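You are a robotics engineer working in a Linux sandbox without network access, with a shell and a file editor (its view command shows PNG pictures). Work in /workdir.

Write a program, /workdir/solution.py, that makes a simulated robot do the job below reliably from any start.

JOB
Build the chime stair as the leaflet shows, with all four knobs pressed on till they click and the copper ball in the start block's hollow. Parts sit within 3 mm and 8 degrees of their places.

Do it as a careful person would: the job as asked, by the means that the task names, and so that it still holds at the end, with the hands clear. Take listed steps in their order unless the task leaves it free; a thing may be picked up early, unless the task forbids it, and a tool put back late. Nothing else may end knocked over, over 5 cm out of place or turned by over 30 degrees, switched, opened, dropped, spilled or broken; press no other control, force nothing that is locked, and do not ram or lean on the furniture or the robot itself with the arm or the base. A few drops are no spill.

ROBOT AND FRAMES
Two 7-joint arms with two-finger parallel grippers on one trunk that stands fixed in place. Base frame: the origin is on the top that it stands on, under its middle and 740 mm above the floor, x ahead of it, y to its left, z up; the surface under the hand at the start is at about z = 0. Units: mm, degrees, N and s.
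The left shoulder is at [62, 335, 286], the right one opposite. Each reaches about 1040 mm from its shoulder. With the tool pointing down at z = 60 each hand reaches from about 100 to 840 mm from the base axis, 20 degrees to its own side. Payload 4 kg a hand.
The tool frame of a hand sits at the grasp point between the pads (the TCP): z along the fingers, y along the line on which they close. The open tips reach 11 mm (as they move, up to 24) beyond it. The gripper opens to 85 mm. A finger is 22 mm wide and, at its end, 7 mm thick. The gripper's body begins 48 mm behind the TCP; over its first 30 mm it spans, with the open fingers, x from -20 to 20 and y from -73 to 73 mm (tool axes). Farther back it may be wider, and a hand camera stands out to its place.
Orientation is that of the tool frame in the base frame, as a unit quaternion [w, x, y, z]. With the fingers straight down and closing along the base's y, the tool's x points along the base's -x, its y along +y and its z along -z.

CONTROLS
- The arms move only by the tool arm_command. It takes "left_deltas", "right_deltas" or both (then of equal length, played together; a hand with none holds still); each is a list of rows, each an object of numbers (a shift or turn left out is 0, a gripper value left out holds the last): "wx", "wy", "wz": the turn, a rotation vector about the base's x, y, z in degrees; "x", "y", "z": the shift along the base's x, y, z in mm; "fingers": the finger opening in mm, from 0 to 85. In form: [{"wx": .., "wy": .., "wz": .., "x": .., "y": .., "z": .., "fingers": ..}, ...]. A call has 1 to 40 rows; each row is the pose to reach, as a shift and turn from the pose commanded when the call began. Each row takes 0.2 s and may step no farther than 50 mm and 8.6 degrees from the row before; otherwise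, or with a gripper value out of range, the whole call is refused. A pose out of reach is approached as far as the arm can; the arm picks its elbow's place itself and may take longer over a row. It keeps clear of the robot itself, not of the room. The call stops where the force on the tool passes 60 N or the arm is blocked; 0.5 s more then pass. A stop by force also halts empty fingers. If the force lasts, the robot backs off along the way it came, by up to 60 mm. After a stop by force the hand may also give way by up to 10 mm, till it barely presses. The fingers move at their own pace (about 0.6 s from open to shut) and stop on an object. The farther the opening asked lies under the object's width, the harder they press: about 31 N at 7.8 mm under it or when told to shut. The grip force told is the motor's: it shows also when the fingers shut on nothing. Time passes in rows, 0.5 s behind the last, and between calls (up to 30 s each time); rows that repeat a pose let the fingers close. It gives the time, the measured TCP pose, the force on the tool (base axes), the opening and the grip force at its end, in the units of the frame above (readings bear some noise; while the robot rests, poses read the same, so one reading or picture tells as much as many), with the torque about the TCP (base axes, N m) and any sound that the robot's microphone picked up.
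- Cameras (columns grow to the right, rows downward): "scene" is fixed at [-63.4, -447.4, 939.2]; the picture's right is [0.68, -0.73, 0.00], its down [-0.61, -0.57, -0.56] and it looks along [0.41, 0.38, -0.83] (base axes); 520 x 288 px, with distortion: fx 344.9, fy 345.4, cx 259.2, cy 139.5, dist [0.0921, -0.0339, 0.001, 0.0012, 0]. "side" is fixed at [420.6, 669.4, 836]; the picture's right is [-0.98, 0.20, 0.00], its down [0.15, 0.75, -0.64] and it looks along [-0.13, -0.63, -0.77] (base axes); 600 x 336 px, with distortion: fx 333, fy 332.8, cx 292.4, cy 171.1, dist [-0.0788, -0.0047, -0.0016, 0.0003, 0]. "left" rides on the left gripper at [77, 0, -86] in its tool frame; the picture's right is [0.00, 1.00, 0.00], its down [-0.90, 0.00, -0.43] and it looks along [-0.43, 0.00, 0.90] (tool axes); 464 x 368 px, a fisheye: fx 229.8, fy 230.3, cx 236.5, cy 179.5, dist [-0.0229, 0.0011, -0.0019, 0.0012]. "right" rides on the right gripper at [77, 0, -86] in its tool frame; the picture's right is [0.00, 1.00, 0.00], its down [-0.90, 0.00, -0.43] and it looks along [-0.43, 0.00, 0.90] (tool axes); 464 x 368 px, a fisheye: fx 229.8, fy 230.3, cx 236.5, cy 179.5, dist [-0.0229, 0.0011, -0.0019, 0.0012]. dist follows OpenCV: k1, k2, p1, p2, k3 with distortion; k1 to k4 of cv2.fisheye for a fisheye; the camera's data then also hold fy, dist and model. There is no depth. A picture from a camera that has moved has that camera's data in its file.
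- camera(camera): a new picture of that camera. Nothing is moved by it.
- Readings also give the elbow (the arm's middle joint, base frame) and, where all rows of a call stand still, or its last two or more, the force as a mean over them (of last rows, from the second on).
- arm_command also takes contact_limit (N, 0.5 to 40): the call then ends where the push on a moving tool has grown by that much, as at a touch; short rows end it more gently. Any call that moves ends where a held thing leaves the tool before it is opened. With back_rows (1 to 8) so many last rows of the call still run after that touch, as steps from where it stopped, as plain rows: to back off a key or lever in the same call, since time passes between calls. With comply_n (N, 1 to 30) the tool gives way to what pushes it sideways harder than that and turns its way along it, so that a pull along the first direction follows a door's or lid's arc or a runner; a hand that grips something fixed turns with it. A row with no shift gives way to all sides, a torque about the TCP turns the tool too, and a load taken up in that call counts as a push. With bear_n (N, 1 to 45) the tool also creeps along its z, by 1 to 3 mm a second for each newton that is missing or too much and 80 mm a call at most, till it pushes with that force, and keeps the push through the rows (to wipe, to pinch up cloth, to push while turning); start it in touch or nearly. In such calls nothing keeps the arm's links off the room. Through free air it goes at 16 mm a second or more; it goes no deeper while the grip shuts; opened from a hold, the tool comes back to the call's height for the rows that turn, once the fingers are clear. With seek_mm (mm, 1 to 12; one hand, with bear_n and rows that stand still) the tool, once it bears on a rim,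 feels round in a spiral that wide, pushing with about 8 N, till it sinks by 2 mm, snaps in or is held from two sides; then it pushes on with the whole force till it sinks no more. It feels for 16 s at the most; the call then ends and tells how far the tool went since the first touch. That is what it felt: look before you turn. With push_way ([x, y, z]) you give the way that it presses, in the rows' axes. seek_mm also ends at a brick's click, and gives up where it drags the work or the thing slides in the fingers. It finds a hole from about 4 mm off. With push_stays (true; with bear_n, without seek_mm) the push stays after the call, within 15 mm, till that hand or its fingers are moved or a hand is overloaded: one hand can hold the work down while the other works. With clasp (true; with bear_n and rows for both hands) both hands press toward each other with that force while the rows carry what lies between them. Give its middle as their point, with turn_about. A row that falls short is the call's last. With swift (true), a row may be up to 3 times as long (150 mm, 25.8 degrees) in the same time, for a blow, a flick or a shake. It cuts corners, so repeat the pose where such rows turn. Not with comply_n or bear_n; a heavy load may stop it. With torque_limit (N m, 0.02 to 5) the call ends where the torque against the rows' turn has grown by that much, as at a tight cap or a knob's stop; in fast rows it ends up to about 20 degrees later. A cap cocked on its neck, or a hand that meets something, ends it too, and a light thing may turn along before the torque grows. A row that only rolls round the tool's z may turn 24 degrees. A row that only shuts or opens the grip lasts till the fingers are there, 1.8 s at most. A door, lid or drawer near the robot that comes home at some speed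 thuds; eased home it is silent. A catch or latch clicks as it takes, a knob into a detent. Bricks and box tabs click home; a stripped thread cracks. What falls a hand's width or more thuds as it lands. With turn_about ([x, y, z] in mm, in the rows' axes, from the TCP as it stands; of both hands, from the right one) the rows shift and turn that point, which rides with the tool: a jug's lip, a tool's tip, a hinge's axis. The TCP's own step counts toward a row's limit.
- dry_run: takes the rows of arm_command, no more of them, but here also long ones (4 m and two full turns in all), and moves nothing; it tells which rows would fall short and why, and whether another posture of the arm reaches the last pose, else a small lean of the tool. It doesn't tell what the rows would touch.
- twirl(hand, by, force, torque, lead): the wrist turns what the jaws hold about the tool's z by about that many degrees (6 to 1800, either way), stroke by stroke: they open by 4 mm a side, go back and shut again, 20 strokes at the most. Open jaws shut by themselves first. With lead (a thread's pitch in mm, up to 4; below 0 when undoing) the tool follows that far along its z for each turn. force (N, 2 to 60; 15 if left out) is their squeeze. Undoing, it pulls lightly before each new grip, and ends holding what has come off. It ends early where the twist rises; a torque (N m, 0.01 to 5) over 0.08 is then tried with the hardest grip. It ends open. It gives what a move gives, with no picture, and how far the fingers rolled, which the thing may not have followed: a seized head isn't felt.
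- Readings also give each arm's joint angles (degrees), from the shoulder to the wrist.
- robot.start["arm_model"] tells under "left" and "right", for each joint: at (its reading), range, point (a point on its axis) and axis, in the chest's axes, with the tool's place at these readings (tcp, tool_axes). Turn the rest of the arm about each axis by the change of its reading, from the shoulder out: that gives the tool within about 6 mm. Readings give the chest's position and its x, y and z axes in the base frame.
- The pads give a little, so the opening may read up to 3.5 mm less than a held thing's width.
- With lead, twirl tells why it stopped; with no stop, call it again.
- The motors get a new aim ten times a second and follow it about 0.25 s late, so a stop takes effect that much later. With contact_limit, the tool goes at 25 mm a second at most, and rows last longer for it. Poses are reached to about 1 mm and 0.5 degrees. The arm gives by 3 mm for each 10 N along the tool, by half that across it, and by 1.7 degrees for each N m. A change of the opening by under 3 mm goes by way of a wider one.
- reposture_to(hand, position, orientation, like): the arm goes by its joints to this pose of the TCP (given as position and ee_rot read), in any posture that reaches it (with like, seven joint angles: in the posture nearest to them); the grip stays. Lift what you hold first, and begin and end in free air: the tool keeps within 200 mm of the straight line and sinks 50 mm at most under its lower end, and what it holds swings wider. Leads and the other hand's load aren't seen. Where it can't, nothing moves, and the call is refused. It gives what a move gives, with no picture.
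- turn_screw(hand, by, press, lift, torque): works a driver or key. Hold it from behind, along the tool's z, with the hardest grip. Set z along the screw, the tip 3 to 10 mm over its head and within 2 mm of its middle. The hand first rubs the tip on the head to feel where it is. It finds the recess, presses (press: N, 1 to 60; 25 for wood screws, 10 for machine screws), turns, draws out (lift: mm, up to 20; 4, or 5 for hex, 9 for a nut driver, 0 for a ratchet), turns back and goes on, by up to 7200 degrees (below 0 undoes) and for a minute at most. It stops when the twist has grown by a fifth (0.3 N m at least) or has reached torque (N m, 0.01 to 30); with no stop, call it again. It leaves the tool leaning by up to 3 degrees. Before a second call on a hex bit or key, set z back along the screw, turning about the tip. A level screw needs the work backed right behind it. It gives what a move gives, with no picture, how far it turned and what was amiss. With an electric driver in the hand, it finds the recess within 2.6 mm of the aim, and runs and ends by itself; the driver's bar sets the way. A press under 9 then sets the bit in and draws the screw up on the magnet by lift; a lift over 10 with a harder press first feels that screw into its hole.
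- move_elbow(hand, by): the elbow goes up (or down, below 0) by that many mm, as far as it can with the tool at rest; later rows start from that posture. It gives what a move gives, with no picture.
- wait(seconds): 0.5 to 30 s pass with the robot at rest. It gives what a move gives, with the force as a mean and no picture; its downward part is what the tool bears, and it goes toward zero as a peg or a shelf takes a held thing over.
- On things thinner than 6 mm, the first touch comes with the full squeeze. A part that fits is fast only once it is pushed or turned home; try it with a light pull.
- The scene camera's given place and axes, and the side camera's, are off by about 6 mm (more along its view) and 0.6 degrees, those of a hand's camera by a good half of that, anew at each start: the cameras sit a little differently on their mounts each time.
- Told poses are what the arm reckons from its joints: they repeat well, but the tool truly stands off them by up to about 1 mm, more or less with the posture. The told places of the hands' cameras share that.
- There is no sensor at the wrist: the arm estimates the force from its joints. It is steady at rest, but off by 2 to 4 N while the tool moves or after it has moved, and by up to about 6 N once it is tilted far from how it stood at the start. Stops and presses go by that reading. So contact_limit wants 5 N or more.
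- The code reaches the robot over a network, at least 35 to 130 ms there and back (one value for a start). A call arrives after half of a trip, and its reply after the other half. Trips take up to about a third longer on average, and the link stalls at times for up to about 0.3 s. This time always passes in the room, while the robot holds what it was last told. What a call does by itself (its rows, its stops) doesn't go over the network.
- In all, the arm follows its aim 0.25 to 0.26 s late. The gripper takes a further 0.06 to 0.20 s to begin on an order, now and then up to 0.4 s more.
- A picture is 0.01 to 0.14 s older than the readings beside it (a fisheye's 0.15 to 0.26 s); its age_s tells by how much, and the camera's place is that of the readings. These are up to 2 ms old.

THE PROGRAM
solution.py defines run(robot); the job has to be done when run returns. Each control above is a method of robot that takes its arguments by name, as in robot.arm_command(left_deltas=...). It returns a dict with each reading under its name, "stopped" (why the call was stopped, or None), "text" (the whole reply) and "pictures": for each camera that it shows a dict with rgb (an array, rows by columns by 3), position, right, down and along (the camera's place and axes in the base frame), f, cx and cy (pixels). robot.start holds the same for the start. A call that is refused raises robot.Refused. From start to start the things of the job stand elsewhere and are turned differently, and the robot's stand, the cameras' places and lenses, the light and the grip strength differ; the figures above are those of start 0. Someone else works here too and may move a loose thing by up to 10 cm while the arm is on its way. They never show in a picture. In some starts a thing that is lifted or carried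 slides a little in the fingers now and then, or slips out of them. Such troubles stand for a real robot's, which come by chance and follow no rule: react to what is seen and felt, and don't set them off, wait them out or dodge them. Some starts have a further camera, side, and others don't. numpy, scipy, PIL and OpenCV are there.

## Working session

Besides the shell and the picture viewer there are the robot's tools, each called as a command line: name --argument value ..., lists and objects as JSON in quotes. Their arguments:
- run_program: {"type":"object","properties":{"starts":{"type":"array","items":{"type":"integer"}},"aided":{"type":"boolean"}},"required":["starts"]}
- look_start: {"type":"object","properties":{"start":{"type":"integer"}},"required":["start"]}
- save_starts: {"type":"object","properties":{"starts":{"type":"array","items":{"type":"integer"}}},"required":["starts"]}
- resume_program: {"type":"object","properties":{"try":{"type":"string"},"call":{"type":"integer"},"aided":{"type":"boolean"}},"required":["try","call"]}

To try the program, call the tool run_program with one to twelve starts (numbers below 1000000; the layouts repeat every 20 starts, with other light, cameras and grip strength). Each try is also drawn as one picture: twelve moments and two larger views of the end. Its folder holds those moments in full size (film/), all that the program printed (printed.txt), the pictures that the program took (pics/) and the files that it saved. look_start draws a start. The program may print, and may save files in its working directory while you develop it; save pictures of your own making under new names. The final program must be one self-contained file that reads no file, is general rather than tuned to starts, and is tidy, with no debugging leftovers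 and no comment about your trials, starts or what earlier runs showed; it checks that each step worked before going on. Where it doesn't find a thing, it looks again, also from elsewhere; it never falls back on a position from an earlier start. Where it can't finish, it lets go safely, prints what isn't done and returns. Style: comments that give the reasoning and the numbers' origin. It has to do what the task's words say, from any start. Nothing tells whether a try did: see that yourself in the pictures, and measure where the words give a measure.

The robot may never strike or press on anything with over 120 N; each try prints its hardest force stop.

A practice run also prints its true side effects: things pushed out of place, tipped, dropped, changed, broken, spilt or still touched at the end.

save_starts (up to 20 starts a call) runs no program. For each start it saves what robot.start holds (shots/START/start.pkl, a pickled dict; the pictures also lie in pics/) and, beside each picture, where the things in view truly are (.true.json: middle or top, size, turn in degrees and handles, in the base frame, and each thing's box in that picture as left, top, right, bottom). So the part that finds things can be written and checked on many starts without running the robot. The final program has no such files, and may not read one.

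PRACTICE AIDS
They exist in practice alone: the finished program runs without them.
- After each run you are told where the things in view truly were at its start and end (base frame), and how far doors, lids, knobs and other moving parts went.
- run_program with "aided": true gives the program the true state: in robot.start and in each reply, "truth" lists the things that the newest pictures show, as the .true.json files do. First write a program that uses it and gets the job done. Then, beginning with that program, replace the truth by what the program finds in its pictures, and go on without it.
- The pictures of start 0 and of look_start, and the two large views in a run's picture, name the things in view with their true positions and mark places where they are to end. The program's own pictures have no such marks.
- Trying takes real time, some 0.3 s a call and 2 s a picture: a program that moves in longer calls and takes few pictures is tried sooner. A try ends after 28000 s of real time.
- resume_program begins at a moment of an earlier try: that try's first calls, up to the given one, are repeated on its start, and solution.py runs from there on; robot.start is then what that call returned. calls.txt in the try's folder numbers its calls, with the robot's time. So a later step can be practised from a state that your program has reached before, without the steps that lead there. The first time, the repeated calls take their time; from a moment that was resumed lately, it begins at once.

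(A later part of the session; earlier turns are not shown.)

```bash
cd /workdir && cat src/d_arm.py src/e_parts.py
```

```text
# ---------------------------------------------------------------- arms

class Trouble(Exception):
    """A step didn't go as planned."""


class Hopeless(Exception):
    """Trying again wouldn't help."""


# From the robot's arm model: the links from shoulder to elbow, to wrist, to TCP.
UPPER_ARM, FOREARM, HAND = 421.0, 314.5, 310.0

OPEN_BY = 13            # the fingers pass a part this much wider than it is,
TIGHT = 6               # or only this much, where there is no room for that
SQUEEZE = 8             # asking for this much less than the width gives the full 31 N


def downward(x, y, z, facing):
    """The tool pointing down, with its camera on the side that `facing` tells."""
    return pose(x, y, z, wz=facing) @ pose(wx=180)


def way_up(T):
    """The direction in which a hand comes and goes: as upright as can be along its pads."""
    return unit(Z - T[2, 1] * T[:3, 1])


def backed(T, distance):
    return pose(*distance * way_up(T)) @ T


class Arm:
    def __init__(self, robot, side):
        self.robot, self.side = robot, side
        self.sign = 1 if side == 'left' else -1
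        self.shoulder = np.array([60.0, 330 * self.sign, 286])
        self.mount = Guess(np.eye(4), [4] * 3 + [0.5] * 3)
        self.load = None                    # the part in its fingers
        self.parked = True
        self.read(robot.start)

    def read(self, reply):
        w, x, y, z = reply[self.side + '_ee_rot']
        self.T = placed(reply[self.side + '_position'], Rotation.from_quat([x, y, z, w]))
        self.gap = reply[self.side + '_finger_gap']
        self.clicked = bool(re.search('heard:.*(snap|click)', reply['text']))
        self.force = np.array(reply[self.side + '_contact_force'])  #DBG
        log(self, reply)  #DBG
        if self.load and not self.holds(self.load.grip):
            self.load.last_seen, self.load.strayed = self.T @ self.load.held, True
            self.load = None
            self.fingers(self.gap + OPEN_BY)    # else the robot stops the next move for the loss
            raise Trouble('it slipped out of the fingers')
        return reply.get('stopped')

    def call(self, control, **arguments):
        """Use one of the robot's controls. Tells why it stopped early, if it did."""
        try:
            return self.read(getattr(self.robot, control)(**arguments))
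        except self.robot.Refused as refusal:
            raise Trouble(f'the robot refused a move ({refusal})') from None

    def holds(self, grip, slack=2.5):
        """The pads give, so the opening reads up to 3.5 mm under the width."""
        return -4.5 < self.gap - grip.width < slack

    def posture(self, T):
        """The joint angles for a pose with the elbow straight up, where it is clear of the
        walls and the work; None if that needs a joint within a few degrees of its end."""
        wrist = T[:3, 3] - HAND * T[:3, 2] - self.shoulder
        cosine = (wrist @ wrist - UPPER_ARM ** 2 - FOREARM ** 2) / (2 * UPPER_ARM * FOREARM)
        if not -0.8 < cosine < 0.93:
            return None
        elbow = math.acos(cosine)
        lift = (math.atan2(math.hypot(*wrist[:2]), wrist[2])
                - math.atan2(FOREARM * math.sin(elbow), UPPER_ARM + FOREARM * cosine))
        swing, lift, elbow = np.degrees([math.atan2(wrist[1], wrist[0]), lift, elbow])
        R = (pose(wz=swing) @ pose(wy=lift + elbow))[:3, :3].T @ T[:3, :3]
        twist, bend, roll = np.degrees([math.atan2(R[1, 2], R[0, 2]), math.acos(R[2, 2]),
                                        math.atan2(R[2, 1], -R[2, 0])])
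        s = self.sign
        joints = np.array([-s * swing, lift, 0, elbow, s * twist, bend, wrap(s * roll + 180)])
        if abs(swing) > 130 or abs(twist) > 110 or not 12 < bend < 112 or abs(joints[6]) > 166:
            return None
        return joints

    def links(self, joints):
        """The poses of upper arm, forearm and tool: the inverse of posture()."""
        swing, lift, _, elbow, twist, bend, roll = joints
        s = self.sign
        upper = pose(*self.shoulder, wz=-s * swing) @ pose(wy=lift)
        fore = upper @ pose(z=UPPER_ARM, wy=elbow)
        wrist = fore @ pose(z=FOREARM, wz=s * twist) @ pose(wy=bend)
        return upper, fore, wrist @ pose(z=HAND, wz=s * roll - 180)

    def body(self, T, hand):
        """The arm with its tool at T, as (shape, pose) pairs."""
        joints = self.posture(T)
        links = [] if joints is None else self.links(joints)
        return [(hand, T), *zip(map(link_shape, (UPPER_ARM, FOREARM)), links)]

    def room(self, T, gap, solids, enough):
        """The hand's clearance at T and on the way down to it, up to `enough`."""
        if self.posture(T) is None or self.posture(raised(T, 120)) is None:
            return -math.inf
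        skin = apply(T, hand_shape(round(gap)).skin)
        for height in (1.5, 20, 50):        # the tips may come close to what is under them
            if enough > 0:
                enough = solids.clearance(skin + height * way_up(T), enough)
        return enough

    def room_to_grip(self, T, grip, solids):
        """The same for the open hand and for the nearly shut one, which must catch nothing else."""
        room = self.room(T, grip.gap, solids, 3.0)
        skin = apply(backed(T, 1.5), hand_shape(round(grip.width + 3)).skin)
        return solids.clearance(skin, room) if room > 0 else room

    def command(self, rows, fingers=None, **options):
        keys = ('x', 'y', 'z', 'wx', 'wy', 'wz')
        grip = {} if fingers is None else {'fingers': float(fingers)}
        options[self.side + '_deltas'] = [dict(zip(keys, map(float, row)), **grip) for row in rows]
        note('cmd', len(rows), np.round(rows[-1], 2), fingers, {k: v for k, v in options.items() if 'deltas' not in k})  #DBG
        return self.call('arm_command', **options)

    def glide(self, shift, turn=(0, 0, 0), step=25.0, **options):
        """A straight move in rows of at most `step` mm, and one more to settle."""
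        count = min(39, max(1, math.ceil(norm(shift) / step), math.ceil(norm(turn) / 8)))
        rows = [np.r_[shift, turn] * min(k / count, 1) for k in range(1, count + 2)]
        return self.command(rows, **options)

    def move(self, goal, **options):
        """Rows count from the pose that was last asked for. If something had held the tool off
        that, it takes a second move, and a careful one, to get there."""
        for _ in range(2):
            turn = Rotation.from_matrix(goal[:3, :3] @ self.T[:3, :3].T).as_rotvec(degrees=True)
            stopped = self.glide(goal[:3, 3] - self.T[:3, 3], turn, **options)
            if stopped or norm(goal[:3, 3] - self.T[:3, 3]) < 6:
                return stopped
            options['contact_limit'] = 10
        raise Trouble('the arm fell short')

    def descend(self, goal, step=5):
        """Go down to where nothing should be, ready to stop at a touch."""
        stopped = self.move(goal, step=step, contact_limit=10)
        if stopped and norm(goal[:3, 3] - self.T[:3, 3]) > 2.5:
            raise Trouble('something is in the way')
        return stopped

    def trim(self, position, point=(0, 0, 0), within=0.3):
        """Friction in the joints leaves the tool half a mm off or more. Nudge it until `point`,
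        which rides with it, is at `position`."""
        for _ in range(4):
            miss = position - apply(self.T, point)
            if norm(miss[:2]) < within and abs(miss[2]) < 0.8:
                return
            self.glide(0.7 * miss)

    def swing(self, goal):
        """Go by the joints. Unlike long rows, this doesn't let the elbow wander off."""
        x, y, z, w = Rotation.from_matrix(goal[:3, :3]).as_quat().tolist()
        note('swing', numbers(goal)[:3].round(), round(heading(goal)), self.posture(goal).round())  #DBG
        stopped = self.call('reposture_to', hand=self.side, position=goal[:3, 3].tolist(),
                            orientation=[w, x, y, z], like=self.posture(goal).tolist())
        if stopped:
            raise Trouble(stopped)

    def fingers(self, gap):
        self.command(np.zeros((2, 6)), fingers=np.clip(gap, 0, 85))

    def let_go(self, away):
        """Open the fingers by less than they took to pass the part, and draw them clear."""
        self.load = None
        self.fingers(self.gap + OPEN_BY - 3)
        self.glide(55 * away, step=12)

    def look(self):
        """The arm creeps on for a moment after a move, and a picture is a quarter second old."""
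        self.call('wait', seconds=0.5)
        picture = self.robot.camera(camera=self.side)['pictures'][self.side]
        view = View(picture, self.T[:3, 3], self.mount, self.gap)
        keep(view, self, picture)  #DBG
        self.T = view.tool
        return view


# ---------------------------------------------------------------- parts

# A way to hold a part: the tool's pose in the part's frame, the part's width between the pads,
# their opening as they pass it, and what it costs against the best way. A deep grip is the safest, as a part may slide in the
# fingers; where it leaves them no room at the seat, the part is let go `short` above that.
# `tag` is the same for grips that differ only by a turn that leaves the part looking the same.
Grip = collections.namedtuple('Grip', 'T width gap short cost tag')

LEANS = (0, -15, 15, -25, 25, -35, 35, -45, 45)     # about the line on which the fingers close


def bite(lean, depth, aside):
    """How far from the pads' ends they meet a point, if it is `aside` of their middle and their
    lowest corner is `depth` under it. They are 22 wide."""
    lean = math.radians(lean)
    return (depth - 11 * abs(math.sin(lean)) + aside * math.sin(lean)) / math.cos(lean)


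def make_grip(tag, point, facing, lean, width, depth, aside=0.0, short=0.0, cost=0.0):
    back = bite(lean, depth, aside) - tip_reach(width)
    T = downward(*point, facing) @ pose(wy=lean) @ pose(aside, 0, back)
    return Grip(T, width, width + OPEN_BY, short, cost + abs(lean) / 8, tag)


def patch(radius):
    """Points 1 mm apart on a disc."""
    points = np.mgrid[-9:10, -9:10, 0:1].reshape(3, -1).T
    return points[norm(points, axis=1) < radius]


HOLE_SPOTS = patch(5.3)
HOLE = 1.1 * (norm(HOLE_SPOTS, axis=1) < 3)     # 6 wide, and a third as bright as the face round it


class Part:
    """`lead` is how far a part slides home after it first meets its seat."""

    waits_at = None         # the height of its fixture; None for what lies about
    rise = 24               # the last look before the grip is taken from this much higher
    leans = LEANS[:3]       # with which it may be built in
    crown = None            # where closed fingers press it home, if it is let go short of that
    waist = 0.0             # the height of the middle about which a round part may be turned

    # For when it has fallen:
    ups = (Z,)              # those of its directions that can point up as it lies on the table
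    looks = None            # how many of these, from the first on, look unlike each other
    sections = ()           # where the pads can meet it: point, line of closing, width, depths
    steady = True           # it stays upright on the bare table
    asides = (0,)           # how far off their middle they may do so
    flips = [np.eye(4)]     # the turns that leave most or all of its edges as they were
    faces = ()              # the poses of the faces that bear a mark
    spots = mark = None     # points on such a face, and how dark they are
    mark_weight = 1.0

    def __init__(self, name, shape, lead, goal=None):
        self.name, self.shape, self.lead, self.goal = name, shape, lead, goal
        self.rests = [shape.lying(up) for up in self.ups]
        self.T = None                       # where it lies loose, if that is known
        self.sure = False                   # it was seen there clearly, or from two sides
        self.seat = None                    # its pose on the base, once it is built in
        self.grip = None                    # while it is held: how,
        self.taken = self.held = None       # and its pose in the tool's frame, at first and now
        self.last_seen = pose(350)
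        self.strayed = False                # it has fallen, and may lie anyhow
        self.views = []                     # if so, the pictures of it as it lies
        self.takes = []                     # (arm, grip, its pose) of each time it was taken

    def target(self):
        """Its place, in the base's frame."""
        return self.goal

    def grips(self, facings, lean):
        """The grips for taking it upright and building it in."""
        raise NotImplementedError

    def spare_grips(self, T):
        """The grips for moving it or turning it over, as it lies at T. One that is far from its
        middle lets it swing, and one that closes aslant brings the hand close to the table."""
        grips, body, up = [], Solids([(self.shape, np.eye(4))]), T[2, :3]
        for k, (point, line, width, depths) in enumerate(self.sections):
            if abs(up @ line) > 0.75:
                continue
            top = unit(up - (up @ line) * line)
            frame = placed(point, Rotation.from_matrix(np.array([np.cross(line, top), line, top]).T))
            cost = 4 * abs(up @ line) + (norm(point - self.shape.middle) / 50) ** 2
            for facing, lean, depth, aside in itertools.product((0, 180), LEANS, depths, self.asides):
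                if (held := bite(lean, depth, aside)) > 1:
                    grip = make_grip((k, facing, lean, aside), (0, 0, 0), facing, lean, width, depth,
                                     aside, cost=cost + abs(aside) / 8 + 6 / (1 + held))
                    grip = grip._replace(T=frame @ grip.T)
                    if body.clearance(apply(grip.T, hand_shape(grip.gap).skin), 3) >= 3:
                        grips.append(grip)
        return grips

    def evidence(self, T, views, others):
        """What speaks for a pose besides its edges. It was last seen like that: a long part rolls
        over easily, but hardly goes end over end. Its mark shows: from afar that keeps a quarter
        of its strength, and a blank face gives under a tenth."""
        total, solids = -turned(T, self.last_seen) / 4500, Solids(others)
        if (long := self.shape.long) is not None:
            total += 0.05 * (T[:3, :3] @ long) @ (self.last_seen[:3, :3] @ long)
        for view, face in itertools.product(views, self.faces * (self.mark is not None)):
            shades = [view.shade(self.spots + shift, T @ face, solids) for shift in patch(1.5)]
            if all(shade is not None for shade in shades):
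                mark, far = self.mark - self.mark.mean(), norm(view.eye - (T @ face)[:3, 3])
                strength = (np.array(shades) @ mark).max() / (mark @ mark)
                total += self.mark_weight * (strength - 0.15) * (200 / far) ** 2
        return total

    def alike(self, T):
        """Of the poses that look just like T, the nearest to that in which it was last seen."""
        return T

    def grudge(self, arm, grip):
        """What a grip costs for being like those that went wrong where the part now lies."""
        return sum((arm is other) + 4 * (norm(grip.T[:3, 3] - bad.T[:3, 3]) < 3
                                         and abs(grip.T[:3, 1] @ bad.T[:3, 1]) > 0.9)
                   for other, bad, T in self.takes if apart(T, self.T) < 5 and turned(T, self.T) < 8)


class Stringer(Part):
    waits_at, rise = TRAY_FLOOR, 48
    ups = (Z, Y, -Y)
    sections = [(((k - 2.5) * 27.1, 0, step_top(k) / 2 + 6), Z, step_top(k) + 12, (4.5,))
                for k in (5, 4, 2)]         # from its underside to the tip of a pin
    sections += [((x, 0, z), Y, 12, (16, 8)) for x, z in ((-13.5, 34), (-54, 46), (40, 18))]

    def __init__(self, groove):
        super().__init__('stringer', stringer_shape(), BASE_TOP - SEAT, groove)

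    def grips(self, facings, lean):
        """Over its centre of mass; the camera sees more of it from the low end."""
        return [make_grip((facing, lean), (-13.5, 0, 34), facing, lean, 12, 16, cost=facing / 180)
                for facing in (0, 180)]


class Bar(Part):
    waits_at, crown = RAILS, (0, 0, 5)
    ups, looks = (Z, X, -X, -Z), 2
    flips = turns_about((0, 0, 2.5), 180 * X, 180 * Y, 180 * Z)
    faces, spots = [pose(z=5)], patch(8.3)          # its letter is learned when it is taken

    def __init__(self, colour, stringers):
        self.step, self.stringers = list(BAR_COLOURS).index(colour), stringers
        super().__init__(colour + ' bar', bar_shape(self.step, *BAR_COLOURS[colour]), 12 - WASHER)
        end = BAR_LENGTHS[self.step] / 2 - 3
        self.sections = [((0, y, 2.5), *across) for y in np.linspace(-end, end, 9)
                         for across in ((X, 22, (8, 4, 1.3)), (Z, 5, (9, 3)))]

    def target(self):
        pin = ((self.step - 2.5) * 27.1, 0, step_top(self.step) + WASHER)
        right, left = sorted((apply(s.seat, pin) for s in self.stringers), key=lambda p: p[1])
        return pose(*(left + right) / 2, wz=bearing(left - right) - 90)

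    def grips(self, facings, lean):
        """One finger comes down over the next lower bar, which is 3 mm under this one."""
        return [make_grip((facing, lean, under), (0, 0, 2.5), facing, lean, 22, 2.5 + under,
                          short=max(0, under - 1.2), cost=(7 - under) / 2)
                for facing in (90, -90) for under in (7, 1, -1.2)]


class EndPiece(Part):
    """The start block or the end box. Each has two posts for the fences."""

    def __init__(self, name, shape, x, length, height, post):
        on_posts = (-POST - 3, 0, -length / 2 - abs(post[0]))      # and on the far edge of its top
        self.ups = (Z, X, -X, Y, -Y, unit(on_posts * np.array([np.sign(-post[0]), 1, 1])))
        super().__init__(name, shape, BASE_TOP - SEAT, pose(x, 0, SEAT))
        self.length, self.height, self.post = length, height, post
        self.depth = min(height - 9, 24)
        self.rise = self.depth + 14
        self.flips = turns_about((0, 0, height / 2), 180 * X, 180 * Y, 180 * Z, 90 * Z, -90 * Z)
        self.sections = [((0, 0, z), *across, (18, 12, 4)) for z in np.arange(14, height - 5, 22)
                         for across in ((X, length), (Y, 50))]

    def collar(self, side):
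        """The foot of one of its posts, in the base's frame."""
        return apply(self.seat, (self.post[0], 16 * side, self.post[1]))

    def grips(self, facings, lean):
        """The camera sees it best from outside the stair. In place there is no room for a finger
        between it and the bars, so a grip along its length (tag None) serves only to move it."""
        point, depth = (0, 0, self.height - self.depth / 2), self.depth / 2
        outward = bearing(self.goal[:3, 3])
        across = [make_grip((turn, lean), point, outward + turn, lean, 50, depth, cost=turn / 180)
                  for turn in (0, 180)]
        return across + [make_grip(None, point, facing, lean, self.length, depth)
                         for facing in (90, 270)]


class Fence(Part):
    waits_at, rise, crown = 10.0, 30, (0, 0, 40)
    ups, steady = (RAIL[:3, 2], Y, -Y), False
    sections = [(apply(RAIL, x * X), line, 8, (5.5,))
                for x in (-73, -50, -25, 0, 25, 50, 73) for line in RAIL[:3, 1:3].T]
    sections += [(eye + 7 * Z, line, 14, (5.5, 3)) for eye in EYES for line in (Y, Z)]
    flips = [RAIL @ pose(wx=roll) @ inv(RAIL) for roll in range(0, 360, 90)]
    faces, spots, mark = EYE_FACES, HOLE_SPOTS, HOLE
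    mark_weight = 0.04      # the holes look alike from above and from below

    def __init__(self, side, block, box):
        super().__init__('fence', fence_shape(), POST)
        self.side, self.block, self.box = side, block, box
        self.eyes = fence_shape()
        self.eyes.edges = self.eyes.edges[np.abs(self.eyes.edges[:, 0]) > 90]

    def evidence(self, T, views, others):
        """Only the eyes tell on which side the rail lies, so their edges count once more."""
        share, = fit(views, [(self.eyes, Guess(T, [0.1] * 6))], others, reaches=(1.5,))
        return share + super().evidence(T, views, others)

    def alike(self, T):
        return T @ RAIL @ pose(wy=180 * (T[:3, 0] @ self.last_seen[:3, 0] < 0)) @ inv(RAIL)

    def target(self):
        high, low = self.block.collar(self.side), self.box.collar(self.side)
        return pose(*((high + low) / 2)[:2], low[2], wz=bearing(low - high))

    def grips(self, facings, lean):
        """Over the middle of a bar, so that the tips clear the next higher one, and off the
        rail's middle towards the camera, so that this sees an eye from above."""
        return [make_grip((facing, lean, depth), apply(RAIL, x * X), facing, lean, 8, depth - 0.4,
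                          short=max(0, depth - 5), cost=(14 - depth) / 2)
                for x, facing in ((14, 0), (-14, 180)) for depth in (14, 9.5, 4.5)
                if bite(lean, depth, 0) > 4]


class Round(Part):
    """A part that can be taken from any side. `shoulder` is how far above its waist the pads
    still find its full width."""

    def grips(self, facings, lean):
        """Off-centre and shallow grips are for when it lies against something, or the hand has
        to lean. Less than 2.5 mm on the pads would be within the errors of arm and camera."""
        grips = []
        for depth, aside in itertools.product(self.depths, (0, -4, 4, -5.5, 5.5, -7, 7)):
            margin = bite(lean, depth, aside) + self.shoulder
            cost = abs(aside) / 4 + 5 * (1 - margin / (self.depths[0] + self.shoulder))
            tag = (depth, aside, lean if self.shoulder else 0)
            grips += [make_grip(tag, self.waist * Z, facing, lean, self.width, depth, aside,
                                self.short(depth), cost) for facing in facings if margin > 2.5]
        return grips

    def short(self, depth):
        return 0

    def alike(self, T):
        return T @ pose(wz=heading(inv(T) @ self.last_seen))


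class Ball(Round):
    width, waist, shoulder, depths = 12.7, 6.35, 0, (5.0, 3.2)
    leans = LEANS[:1]

    def __init__(self, block):
        super().__init__('ball', Sphere(self.waist, COPPER), HOLLOW)
        self.block = block

    def target(self):
        return self.block.seat @ pose(-12, 0, self.block.height - HOLLOW)

    def short(self, depth):
        """The tips stop 1 mm over the block."""
        return depth - self.waist + HOLLOW + 1


class Knob(Round):
    width, waist, shoulder, depths = 15, 9.0, 4, (7.5, 4.5, 1.0)
    ups, looks = (Z, *map(spoke, range(0, 360, 30)), -Z), 2
    sections = [((0, 0, 6.5), spoke(angle), 15, (6, 5)) for angle in range(0, 180, 30)]
    sections += [((0, 0, 6.5), Z, 13, (6,))]
    asides = (0, -4, 4, -7, 7)
    flips = turns_about((0, 0, 6.5), 180 * Y)
    faces, spots, mark = [pose(wx=180)], HOLE_SPOTS, HOLE

    def __init__(self, piece, side):
        super().__init__('knob', knob_shape(), POST - EYE_HEIGHT)
        self.piece, self.side = piece, side

    def target(self):
        return pose(*self.piece.collar(self.side) + EYE_HEIGHT * Z)
```

```bash
cd /workdir && cat src/f_scene.py
```

```text
# ---------------------------------------------------------------- the table and what is on it

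SEEN = 0.5              # a thing counts as seen if this share of its edge points is met
SURE = 0.72             # shadows and the leaflet's drawings may meet up to this share by chance

# How far off a guess may be: for a first find, for a thing on a known floor, and for the base.
# Height and tilt are left as free as the arm's own errors need.
ROUGH = (10, 10, 4, 0.5, 0.5, 4)
STANDING = (4, 4, 0.5, 0.15, 0.15, 4)
WORK = (2, 2, 0.8, 0.15, 0.15, 0.7)
ANYHOW = (10, 10, 10, 6, 6, 6)
LEVEL = (4, 4, 6, 0.15, 0.15, 4)
CLOSE = (1, 1, 1, 1, 1, 1)
IN_HAND = (3, 3, 3, 2, 2, 2)


class Scene:
    """What is known of the things on the table."""

    def __init__(self):
        stringers = [Stringer(groove) for groove in GROOVES]
        # From the low end upward, so that the fingers always have a free step beside them.
        bars = [Bar(colour, stringers) for colour in reversed(BAR_COLOURS)]
        block = EndPiece('start block', block_shape(), -106, 44, 78, (8, 84.7))
        box = EndPiece('end box', box_shape(), 106, 42, 25, (-8, 27.7))
        self.ball = Ball(block)
        self.parts = [*stringers, *bars, block, box, self.ball,         # the leaflet's order
                      *(Fence(side, block, box) for side in (-1, 1)),
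                      *(Knob(piece, side) for piece in (block, box) for side in (-1, 1))]
        self.base = self.corner = None
        self.fixtures = [(mounts_shape(), np.eye(4))]
        self.trays = []
        self.ruled_out = []                 # (kind of part, pose) of what only looked like one

    def stair(self, without=None):
        """The base with the parts that are built in, as one shape."""
        shape = base_shape()
        for part in self.parts:
            if part.seat is not None and part is not without:
                shape.add(part.shape, part.seat)
        return shape

    def around(self, without=None):
        """Everything known but the stair, as (shape, pose) pairs."""
        loose = [(p.shape, p.T) for p in self.parts if p.T is not None and p is not without]
        return self.fixtures + self.trays + loose

    def everything(self, without=None):
        stair = [] if self.base is None else [(self.stair(without), self.base)]
        return self.around(without) + stair

    def floor(self, T):
        """The height of the surface under a pose."""
        floors = [(tray.solids[0][1], at, TRAY_FLOOR) for tray, at in self.trays]
        for half, at, z in floors:
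            if (np.abs(apply(inv(at), T[:3, 3])[:2]) < half[:2]).all():
                return z
        return 0.0

    def facings(self):
        """Directions to try for the hand: all round, and exactly along the base and the trays."""
        along = [heading(T) for T in [self.base] + [at for _, at in self.trays]]
        return [*range(0, 360, 20), *(yaw + turn for yaw in along for turn in range(0, 360, 90))]

    def free_places(self, part, rest):
        """The poses in which a part can lie like `rest` on the table or in a tray, 28 mm clear
        of all else. The places are 50 mm apart or more, and the handiest comes first."""
        relief, skin = Relief(self.everything(part), 28), apply(rest, part.shape.skin)
        size, (x_end, y_end) = norm(skin[:, :2], axis=1).max() + 70, self.corner[:2, 3]
        spots = [pose(x, y) for x in np.arange(150 + size, x_end - size, 20)
                 for y in np.arange(y_end + size, self.base[1, 3] + 450, 20)]
        spots.sort(key=lambda T: apart(T, part.last_seen) + 2 * apart(T, self.base))
        skins = {yaw: apply(pose(wz=yaw), skin[::1 + len(skin) // 200]) for yaw in range(0, 360, 30)}
        places = []
        for spot in spots:
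            if all(apart(spot, T) > 50 for T in places[::-1]):
                z = self.floor(spot)
                places += [raised(spot, z) @ pose(wz=yaw) @ rest for yaw, points in skins.items()
                           if relief.under(points + spot[:3, 3]).max() < z + 0.5]
        return places

    def refit(self, shape, T, views, others, spread=STANDING, thorough=False):
        """Fit a shape from T; gives (share, pose). To be thorough, try also what a sweep might
        mistake for it: its quarter turns and, if it is long, shifts along its length."""
        def trial(start):
            guess = Guess(start, spread, inv(start) @ pose(*apply(start, shape.middle)))
            share, = fit(views, [(shape, guess)], others, reaches=(6, 4, 2.5, 1.5))
            if shape.hue is not None:       # red, orange and yellow lie only 25 degrees apart
                miss = np.nanmin([180, *(view.hue_miss(shape, guess.T) for view in views)])
                share *= math.exp(-(miss / (22 if shape.hue < 90 else 60)) ** 4)
            return share, guess.T

        turns = range(90, shape.period * thorough, 90)
        best = max([trial(T), *(trial(T @ pose(wz=turn)) for turn in turns)], key=by_first)
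        if thorough and shape.long is not None and SEEN - 0.15 < best[0]:
            shifts = [best[1] @ pose(*far * shape.long) for far in (-28, -19, -10, 10, 19, 28)]
            best = max([best, *map(trial, shifts)], key=by_first)
        return best

    def find(self, shape, views, z, others, spread=STANDING, centre=None, radius=300, **options):
        """Where the views show a shape, best first, as (share, pose). z None: on the floor."""
        found, tried = [], []
        for view in views:
            middle = view.tool[:2, 3] if centre is None else centre
            for T in view.sweep(shape, middle, radius, 2 if z is None else z, **options):
                if all(apart(T, other) > 3 for other in tried):
                    tried.append(T)
                    start = levelled(T, self.floor(T) if z is None else z)
                    found.append(self.refit(shape, start, views, others, spread, 'yaws' not in options))
        found.sort(key=lambda entry: -entry[0])
        distinct = []
        for share, T in found:
            if share > SEEN and all(apart(T, other) > 12 for _, other in distinct):
                distinct.append((share, T))
        note('find', [(round(s, 2), numbers(T)[:3].round(1).tolist(), round(heading(T), 1)) for s, T in distinct[:6]], 'next', [round(s, 2) for s, _ in found if s <= SEEN][:1])  #DBG
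        return distinct

    def spot(self, part, views, **where):
        """Look in these views for a part, and for those of its twins that aren't known yet.
        A long shape matches in many places along one part, so more places are tried for it."""
        twins = [p for p in self.parts if p.name == part.name and p.T is None and p.seat is None]
        twins.sort(key=lambda p: p is not part)
        keep = 3 + len(twins) * (1 if part.shape.long is None else 4)
        note('spot', part.name)  #DBG
        for z in dict.fromkeys([part.waits_at, None]):
            for share, T in self.find(part.shape, views, z, self.everything(), keep=keep, **where):
                if twins and self.has_room(twins[0], T) and not self.is_ruled_out(part, T):
                    twin = twins.pop(0)
                    flipped = part.shape.period == 180 and T[:2, 0] @ twin.last_seen[:2, 0] < 0
                    twin.T, twin.sure = T @ pose(wz=180 * flipped), share > SURE
                    if isinstance(part, Fence) and z:
                        self.fixtures.append((fence_stand_shape(), T))
            if part.T is not None:
                return True
        return False

    def has_room(self, part, T):
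        """A part can't reach into other things by more than the errors of measuring. This is
        also what tells a knob from the foot of a fence's peg, which looks just like one."""
        solids, skin = Solids(self.everything(part)), apply(T, part.shape.skin)
        core = solids.clearance(skin.mean(0)[None], 5)
        return solids.clearance(skin, 0) > -3 and core > (4.5 if isinstance(part, Round) else 1)

    def sight(self, part, view, thorough=False):
        """Measure a part anew: somebody may have moved it, so the newest picture has the last
        word. A part that was surely there stays as it is, if the view of it is blocked."""
        before, others = part.T, self.everything(part)
        if part.strayed:
            part.views.append(view.without(others))
            T = self.locate(part, before)
            share, T = (0, T) if T is None else self.refit(part.shape, T, [view], others, CLOSE)
            seen = share > SEEN - 0.1
        else:
            share, T = self.refit(part.shape, before, [view], others, STANDING, thorough)
            seen = share > SEEN and self.has_room(part, T)
        note('sight', part.name, round(float(share), 2), *([numbers(inv(before) @ T), numbers(T)] if seen else []))  #DBG
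        shown(view, [(part.shape, T if seen else before)], others)  #DBG
        if not seen and part.sure and Solids(others).screen(part.shape, before, view.eye):
            return
        if not seen:
            self.forget(part)
            if not part.strayed:
                self.spot(part, [view], centre=before[:2, 3], radius=130)
            raise Trouble('it is not where it was')
        part.T, part.last_seen, part.sure = T, T, True
        if norm(apply(T - before, part.shape.middle)) > 10 or turned(T, before) > 15:
            raise Trouble('it lies otherwise than it seemed')
        if isinstance(part, Bar) and not part.strayed:
            mark = view.shade(part.spots, T @ part.faces[0], Solids(others))
            part.mark = part.mark if mark is None else mark

    def forget(self, part):
        self.ruled_out.append((part.name, part.T))
        part.T, part.last_seen = None, part.T

    def glimpses(self, part, view, centre, radius):
        """Where one view seems to show a part that may lie anyhow, and on anything, which may
        reverse its contrast. Gives the likeliest first, as (share, pose, the pose if it lay flat
        on the floor there)."""
        others, found = self.everything(part), []
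        rests = [(rest, z) for rest in part.rests[:part.looks] for z in (4, BASE_TOP, 45, 85)]
        for rest, z in rests + [(np.eye(4), part.waits_at)] * bool(part.waits_at):
            shape = Shape(period=360 if tilt(rest) else part.shape.period)
            shape.add(part.shape, rest)
            for T in view.sweep(shape, centre, radius, z, reverse=0.6):
                flat = levelled(T, z if z == part.waits_at else self.floor(T)) @ rest
                if not self.is_ruled_out(part, flat):
                    found.append((*self.refit(part.shape, T @ rest, [view], others, ANYHOW), flat))
        seat = self.base @ part.target() if part.takes else None        # it may have fallen home
        if seat is not None and norm(seat[:2, 3] - centre[:2]) < radius:
            found.append((*self.refit(part.shape, seat, [view], others), seat))
        return sorted(found, key=lambda entry: -entry[0])

    def locate(self, part, hint):
        """Measure a fallen part near `hint` in the pictures of it; None if they don't show it.
        It has to rest on something, and lies flat unless there is a prop under it. If there is,
        one picture leaves its distance in doubt, so that is tried in steps."""
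        shape, others = part.shape, self.everything(part)
        views = part.views[:3] + part.views[3:][-2:]
        solids, relief = Solids(others), Relief(others, 4)

        def trial(start, spread, bonus=0.0):
            share, T = self.refit(shape, start, views, others, spread)
            skin = apply(T, shape.skin)
            if spread is ANYHOW and relief.under(skin).max() < self.floor(T) + 1:
                bonus -= 0.12
            gap, core = solids.clearance(skin, 10), solids.clearance(skin.mean(0)[None], 0)
            if part.takes and apart(T, self.base @ part.target()) < 4:  # the solids have no hollows
                gap, core = max(gap, 0), 0
            return share + bonus - max(0, abs(gap) - 2.5) / 20 - (core < -1.5), T, spread

        glimpses = self.glimpses(part, views[-1], apply(hint, shape.middle), 45)
        trials = [trial(hint, STANDING, 0.03)]
        trials += [trial(turn @ flat, STANDING, 0.05) for _, _, flat in glimpses[:12]
                   for turn in turns_about(apply(flat, shape.middle), 180 * Z)]
        for T in [hint] + [T for _, T, _ in glimpses[:4]] if len(views) > 1 else []:
            sight = unit(apply(T, shape.middle) - views[-1].eye)
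            trials += [trial(pose(*far * sight) @ T, ANYHOW) for far in range(-36, 37, 18)]
        # It may as well lie flat on something else. A knob is too small for a sweep to tell how.
        T = max(trials, key=by_first)[1]
        starts = [stood(T[:3, :3] @ up) @ T for up in part.ups if T[2, :3] @ up > 0.94][:1]
        if isinstance(part, Knob):
            starts = [pose(wz=yaw) @ rest for rest in part.rests[:2] for yaw in range(0, 180, 30)]
        trials += [trial(pose(*apply(T - start, shape.middle)) @ start, LEVEL, 0.04)
                   for start in starts]
        share, T, spread = max(trials, key=by_first)
        note('locate', part.name, round(share, 2), apply(T, shape.middle), round(tilt(T)), spread)  #DBG
        if share < SEEN:
            return None
        trials = [trial(part.alike(T @ flip), spread) for flip in part.flips]
        note('flips', [(round(s, 2), round(part.evidence(T, views, others), 2), round(tilt(T))) for s, T, _ in trials])  #DBG
        return max(trials, key=lambda entry: entry[0] + part.evidence(entry[1], views, others))[1]

    def is_ruled_out(self, part, T):
        return any(name == part.name and apart(T, at) < 10 for name, at in self.ruled_out)
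```

```bash
cd /workdir && cat src/g_move.py
```

```text
# ---------------------------------------------------------------- moving about

CRUISE = 140.0          # an empty hand stays this high: the finished stair stands 127 tall
HEADROOM = 20.0         # under what is carried; it may slide down in the fingers by half of that


class Mover:
    """Moves the arms over the table. One waits aside while the other works."""

    def __init__(self, robot):
        self.scene = Scene()
        self.left, self.right = self.arms = Arm(robot, 'left'), Arm(robot, 'right')

    def other(self, arm):
        return self.right if arm is self.left else self.left

    def parking(self, arm):
        """Out of the other arm's way, and with a view of its own tray."""
        if arm is self.left:
            return downward(370, max(self.scene.base[1, 3] + 380, 400), 260, -90)
        return downward(330, min(self.scene.base[1, 3] - 360, -330), 260, 90)

    def obstacles(self, arm, without=None, now=False):
        """What an arm has to keep clear of: right now, or once the other one is parked."""
        other = self.other(arm)
        if other.parked or not now:
            body = other.body(self.parking(other), idle_hand_shape())
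        else:
            body = other.body(other.T, hand_shape(round(other.gap)))
            if other.load:
                body.append((other.load.shape, other.T @ other.load.held))
        return Solids(self.scene.everything(without) + body)

    def park(self, arm):
        if not arm.parked and not arm.load:
            self.cross(arm, self.parking(arm), 85)
            arm.parked = True

    def travel(self, arm, goal, gap=None):
        self.park(self.other(arm))
        arm.parked = False
        self.cross(arm, goal, gap)

    def cross(self, arm, goal, gap):
        """Up and across, to `goal` or as far over it as the things there ask. An empty hand
        takes the opening `gap` once it is up."""
        skin = hand_shape(round(max(arm.gap, gap or 0))).skin
        if arm.load:
            skin = np.vstack([skin, apply(arm.load.held, arm.load.shape.skin)])
        start, *stops, end = self.route(arm, goal, skin)
        if start[2, 3] > arm.T[2, 3] + 2 and arm.move(start):
            raise Trouble('the hand caught on something')
        if gap is not None and abs(gap - arm.gap) > 2:
            arm.command(np.zeros((1, 6)), fingers=gap)
        for stop in stops:
            arm.swing(stop)
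        if end[2, 3] < arm.T[2, 3] - 10 and arm.move(end):
            raise Trouble('the hand caught on something')

    def route(self, arm, goal, skin):
        """Poses from over the hand to over `goal`; it swings through all but the first and the
        last. The joints turn evenly, so the hand goes in an arc round the shoulder, or in two by
        way of a point beside it. A load may slip: it goes in short stretches, each no higher
        than it must be, and round the stair rather than over it."""
        relief, solids = Relief(self.scene.everything(), 16), self.obstacles(arm, now=True)
        least, stride = (HEADROOM, 70) if arm.load else (CRUISE, 400)

        def rise(T):
            points = apply(T, skin)
            return (np.maximum(relief.under(points) + HEADROOM, least) - points[:, 2]).max()

        def track(joints, count):
            return [arm.links(q)[2] for a, b in zip(joints, joints[1:])
                    for q in np.linspace(a, b, count, endpoint=False)] + [arm.links(joints[-1])[2]]

        start, end = (raised(T, max(0, rise(T))) for T in (arm.T, goal))
        first, last = arm.posture(start), arm.posture(end)
        if last is None:
            raise Trouble('a place is out of reach')
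        if first is None:
            start, end = (raised(T, max(0, CRUISE - apply(T, skin)[:, 2].min())) for T in (start, end))
            return [start, end, end]
        middle, ways = arm.links((first + last) / 2)[2], []
        outward = pose(wz=bearing(middle[:3, 3] - arm.shoulder))
        for shift in itertools.product(range(-240, 241, 80), (-160, 0, 160), [0]):
            via = arm.posture(pose(*apply(outward, shift)) @ middle)
            if via is None or abs(via[6] - (first[6] + last[6]) / 2) > 90:
                continue
            poses = [start, *track([first, via, last], 12)[1:-1], end]
            places = np.array([T[:3, 3] for T in poses])
            needs = places[:, 2] + [0, *map(rise, poses[1:-1]), 0]
            needs[[0, -1]] = [T[2, 3] + rise(T) for T in (start, end)]
            count = norm(np.diff(places[:, :2], axis=0), axis=1).sum() / stride
            count = 2 * math.ceil(count / 2) if any(shift) else math.ceil(count + 0.01)
            marks = np.linspace(0, 24, min(count, 12) + 1).round().astype(int)
            heights = [needs[a:b + 1].max() for a, b in zip([0, *marks], [*marks[1:], 24])]
            heights = np.maximum(heights, [start[2, 3], *[0] * (len(marks) - 2), end[2, 3]])
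            stops = [raised(poses[k], z - places[k, 2]) for k, z in zip(marks, heights)]
            # Each mm of the way costs more the farther the load would fall, and on what.
            places[:, 2] = np.interp(range(25), marks, heights)
            places = np.vstack([start[:3, 3], places, end[:3, 3]])
            risk = places[1:, 2] + 100 * (relief.under(places[1:]) > 20) * bool(arm.load)
            ways.append((norm(np.diff(places, axis=0), axis=1) @ risk + 2000 * len(stops), stops))

        best = (math.inf, None)
        for cost, stops in sorted(ways, key=by_first):
            joints = [arm.posture(T) for T in stops]
            if cost < best[0] and all(q is not None for q in joints):
                room = min(solids.clearance(apply(T, skin), 12)
                           for T in track(joints, 2 + 16 // len(stops))[1:-1])
                best = min(best, (cost + 1e5 * (12 - room), stops), key=by_first)
        if best[1] is None:
            raise Trouble('no way there was found')
        note('route', round(best[0]), [T[:3, 3].round().astype(int).tolist() for T in best[1]])  #DBG
        return best[1] + [end]

    def view_from(self, x, y, suits=None, height=210):
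        """A picture from over a place, by whichever hand gets there, as a list of one view or
        none. `suits` tells which positions of the camera will do."""
        for arm in self.arms if y > self.scene.base[1, 3] + 100 else self.arms[::-1]:
            solids = self.obstacles(arm)
            out = unit(np.array([x, y, 0]) - arm.shoulder * [1, 1, 0])
            inward = out * np.sign(400 - apart(pose(x, y), pose(*arm.shoulder)))
            for back, turn, aside in itertools.product(
                    (0, 60, 120), (-90, 90, -140, 140, 0), (0, -130, 130)):
                T = downward(x, y, height, bearing(out) - turn * arm.sign)
                T = pose(*back * inward) @ T @ pose(y=aside)
                if (not suits or suits((T @ CAMERA)[:3, 3])) and arm.room(T, 85, solids, 25) >= 25:
                    self.travel(arm, T, 85)
                    return [arm.look()]
        return []


# ---------------------------------------------------------------- getting to know the table

class Finder(Mover):
    def survey(self):
        """Find the base and the room, calibrate both cameras on the base, find the parts."""
        scene = self.scene
        for arm in self.arms:
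            arm.swing(downward(370, 230 * arm.sign, 260, -90 * arm.sign))
        views = {arm: [arm.look()] for arm in self.arms}
        first = views[self.left] + views[self.right]

        def landmark(name, shape, **where):
            found = scene.find(shape, first, 0, scene.fixtures, ROUGH, **where)
            if not found:
                self.left.swing(downward(330, 30, 280, 180))
                found = scene.find(shape, [self.left.look()], 0, scene.fixtures, ROUGH, **where)
            if not found:
                raise Trouble(f'the {name} was not found')
            return levelled(found[0][1], 0)

        scene.base = landmark('base', base_shape(), centre=(300, 0))
        leaflet = leaflet_shape()
        scene.fixtures.append((leaflet, landmark('leaflet', leaflet, centre=(520, 50), yaws=(0,))))
        self.right.swing(self.parking(self.right))
        views[self.right].append(self.right.look())
        scene.corner = views[self.right][-1].table_corner()
        if scene.corner is None:
            self.right.swing(raised(self.parking(self.right), 100) @ pose(wz=30))
            scene.corner = self.right.look().table_corner()
            self.right.swing(self.parking(self.right))
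        if scene.corner is None:
            raise Trouble("the table's corner was not found")
        scene.fixtures.append((walls_shape(), scene.corner))
        note('corner', scene.corner[:2, 3])  #DBG

        for arm in self.arms:
            views[arm] += self.calibrate(arm)
            self.park(arm)
        views[self.left].append(self.left.look())
        self.take_stock(views[self.left], views[self.right])

    def calibrate(self, arm):
        """The camera sits up to 6 mm and 0.6 degrees off its told place. Seen from three
        sides, the base shows by how much. If they disagree, the base has been moved."""
        scene, shape = self.scene, base_shape()
        for _ in range(3):
            x, y = scene.base[:2, 3]
            out, views = bearing(scene.base[:3, 3] - arm.shoulder), []
            for turn in (-115, 0, 115):
                self.travel(arm, downward(x, y, 165, out + turn * arm.sign), 85)
                views.append(arm.look())
            base = Guess(scene.base, (10, 10, 0.01, 0.01, 0.01, 3))
            share, = fit(views, [(shape, base)], reaches=(12, 10, 8, 5, 3, 2, 1.5, 1.5),
                         calibrate=True)
            note('calibrated', share, numbers(arm.mount.T), numbers(base.T))  #DBG
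            if share > 0.75:
                scene.base = base.T
                return views
            arm.mount.frame = arm.mount.prior
            for _, T in scene.find(shape, [arm.look()], 0, scene.fixtures, ROUGH)[:1]:
                scene.base = levelled(T, 0)
        raise Trouble('the cameras could not be calibrated on the base')

    def take_stock(self, left_views, right_views):
        scene = self.scene
        views = left_views + right_views
        for part in scene.parts:
            if isinstance(part, (Stringer, Bar)) and part.T is None:
                if not scene.spot(part, [left_views[0], left_views[-1]]):
                    scene.spot(part, left_views[1:-1])
            if isinstance(part, Stringer) and part.T is not None:
                for bar in scene.parts:     # they lie the same way round, letters and all
                    if isinstance(bar, Bar):
                        bar.last_seen = part.T
        # The pale tray hardly shows against the table, but the stringers stand in clips on it.
        stringers = [p.T for p in scene.parts if isinstance(p, Stringer) and p.T is not None]
        if len(stringers) == 2:
            middle = pose(*(stringers[0][:2, 3] + stringers[1][:2, 3]) / 2, wz=heading(stringers[0]))
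            scene.trays.append((pale_tray_shape(), middle @ pose(0, -CLIPS)))
        tray = tray_shape()
        for _, T in scene.find(tray, right_views[:3], 0, scene.everything())[:1]:
            scene.trays.append((tray, levelled(T, 0)))
        for kind, pictures in ((Fence, right_views[:2]), (EndPiece, views), (Round, views)):
            for part in scene.parts:
                if isinstance(part, kind) and part.T is None:
                    scene.spot(part, pictures)

    def make_sure(self, wanted):
        """Know where the wanted part lies, and all that are tall enough to be in the hand's way."""
        for part in self.scene.parts:
            needed = part.seat is None and (part is wanted or not isinstance(part, Round))
            for _ in range(6):
                if part.T is None and needed:
                    self.search(part)
                if part.T is not None and not part.sure:
                    self.look_over(part)
        if wanted.T is None:
            raise Trouble('only things that look like it were found')

    def look_over(self, part):
        """Look at a doubtful part from where nothing hides it, and forget it unless it shows."""
        scene, T = self.scene, part.T
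        others = Solids(scene.everything(part))
        views = self.view_from(*apply(T, part.shape.middle)[:2],
                               lambda eye: not others.screen(part.shape, T, eye), 170)
        if not views or part.strayed and not self.examine(part, T, views[0]):
            scene.forget(part)
        elif not part.strayed:
            with contextlib.suppress(Trouble):
                scene.sight(part, views[0], thorough=True)

    def search(self, part):
        """Go over the whole table, from where a part was last known outward. If one of its kind
        has fallen, or it isn't found standing, look for it in every attitude. Each round looks
        from between the places of the last one."""
        scene = self.scene
        part.strayed = any(twin.strayed for twin in scene.parts if twin.name == part.name)
        for shift in (0, -95, 0):
            ys = np.arange(scene.corner[1, 3] + 150, scene.base[1, 3] + 560, 190) - shift
            places = itertools.product(np.add((130, 330, 520), shift), ys)
            places = sorted(places, key=lambda place: apart(pose(*place), part.last_seen))
            for x, y in [part.last_seen[:2, 3] + shift / 2, *places]:
                for view in self.view_from(x, y):
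                    if (self.track_down(part, view) if part.strayed
                            else scene.spot(part, [view], radius=240)):
                        return
            part.strayed = True
            scene.ruled_out.clear()
        raise Hopeless(f'the {part.name} was not found')

    def track_down(self, part, view):
        """Follow up the two best glimpses of a fallen part, those near where it fell first."""
        scene, tried = self.scene, []
        glimpses = scene.glimpses(part, view.without(scene.everything()), view.tool[:2, 3], 240)
        glimpses.sort(key=lambda entry: min(apart(entry[1], part.last_seen), 300) / 2000 - entry[0])
        note('glimpses', [(round(s, 2), apply(T, part.shape.middle).round()) for s, T, _ in glimpses[:5]])  #DBG
        for share, hint, flat in glimpses:
            middle = pose(*apply(hint, part.shape.middle))
            if share > SEEN - 0.1 and len(tried) < 2 and all(apart(middle, T) > 30 for T in tried):
                if self.examine(part, hint, view):
                    return True
                tried.append(middle)
                scene.ruled_out.append((part.name, flat))
        return False

    def examine(self, part, hint, view):
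        """Locate a fallen part in this view and in one from another side: for a long part, from
        across its length. If neither shows the face with its mark, or the opposite one, take a
        third that does. Tells whether it is there."""
        scene, shape = self.scene, part.shape
        others, middle = scene.everything(part), apply(hint, shape.middle)
        axis = unit(view.eye - middle) if shape.long is None else hint[:3, :3] @ shape.long
        views = [view] + self.view_from(
            *middle[:2], lambda eye: norm(np.cross(eye - view.eye, axis)) > 110)
        part.views = [view.without(others) for view in views]
        T = scene.locate(part, hint)
        if T is not None and part.faces:
            face = T @ part.faces[0]

            def shows_face(eye):
                return abs(unit(eye - face[:3, 3]) @ face[:3, 2]) > 0.42

            if not any(shows_face(view.eye) for view in views):
                views = self.view_from(*face[:2, 3], shows_face, 170)
                part.views += [view.without(others) for view in views]
                T = scene.locate(part, T)
        if T is not None:
            shown(part.views[-1], [(shape, T)], others)  #DBG
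            part.T, part.last_seen, part.sure = T, T, True
        return T is not None
```

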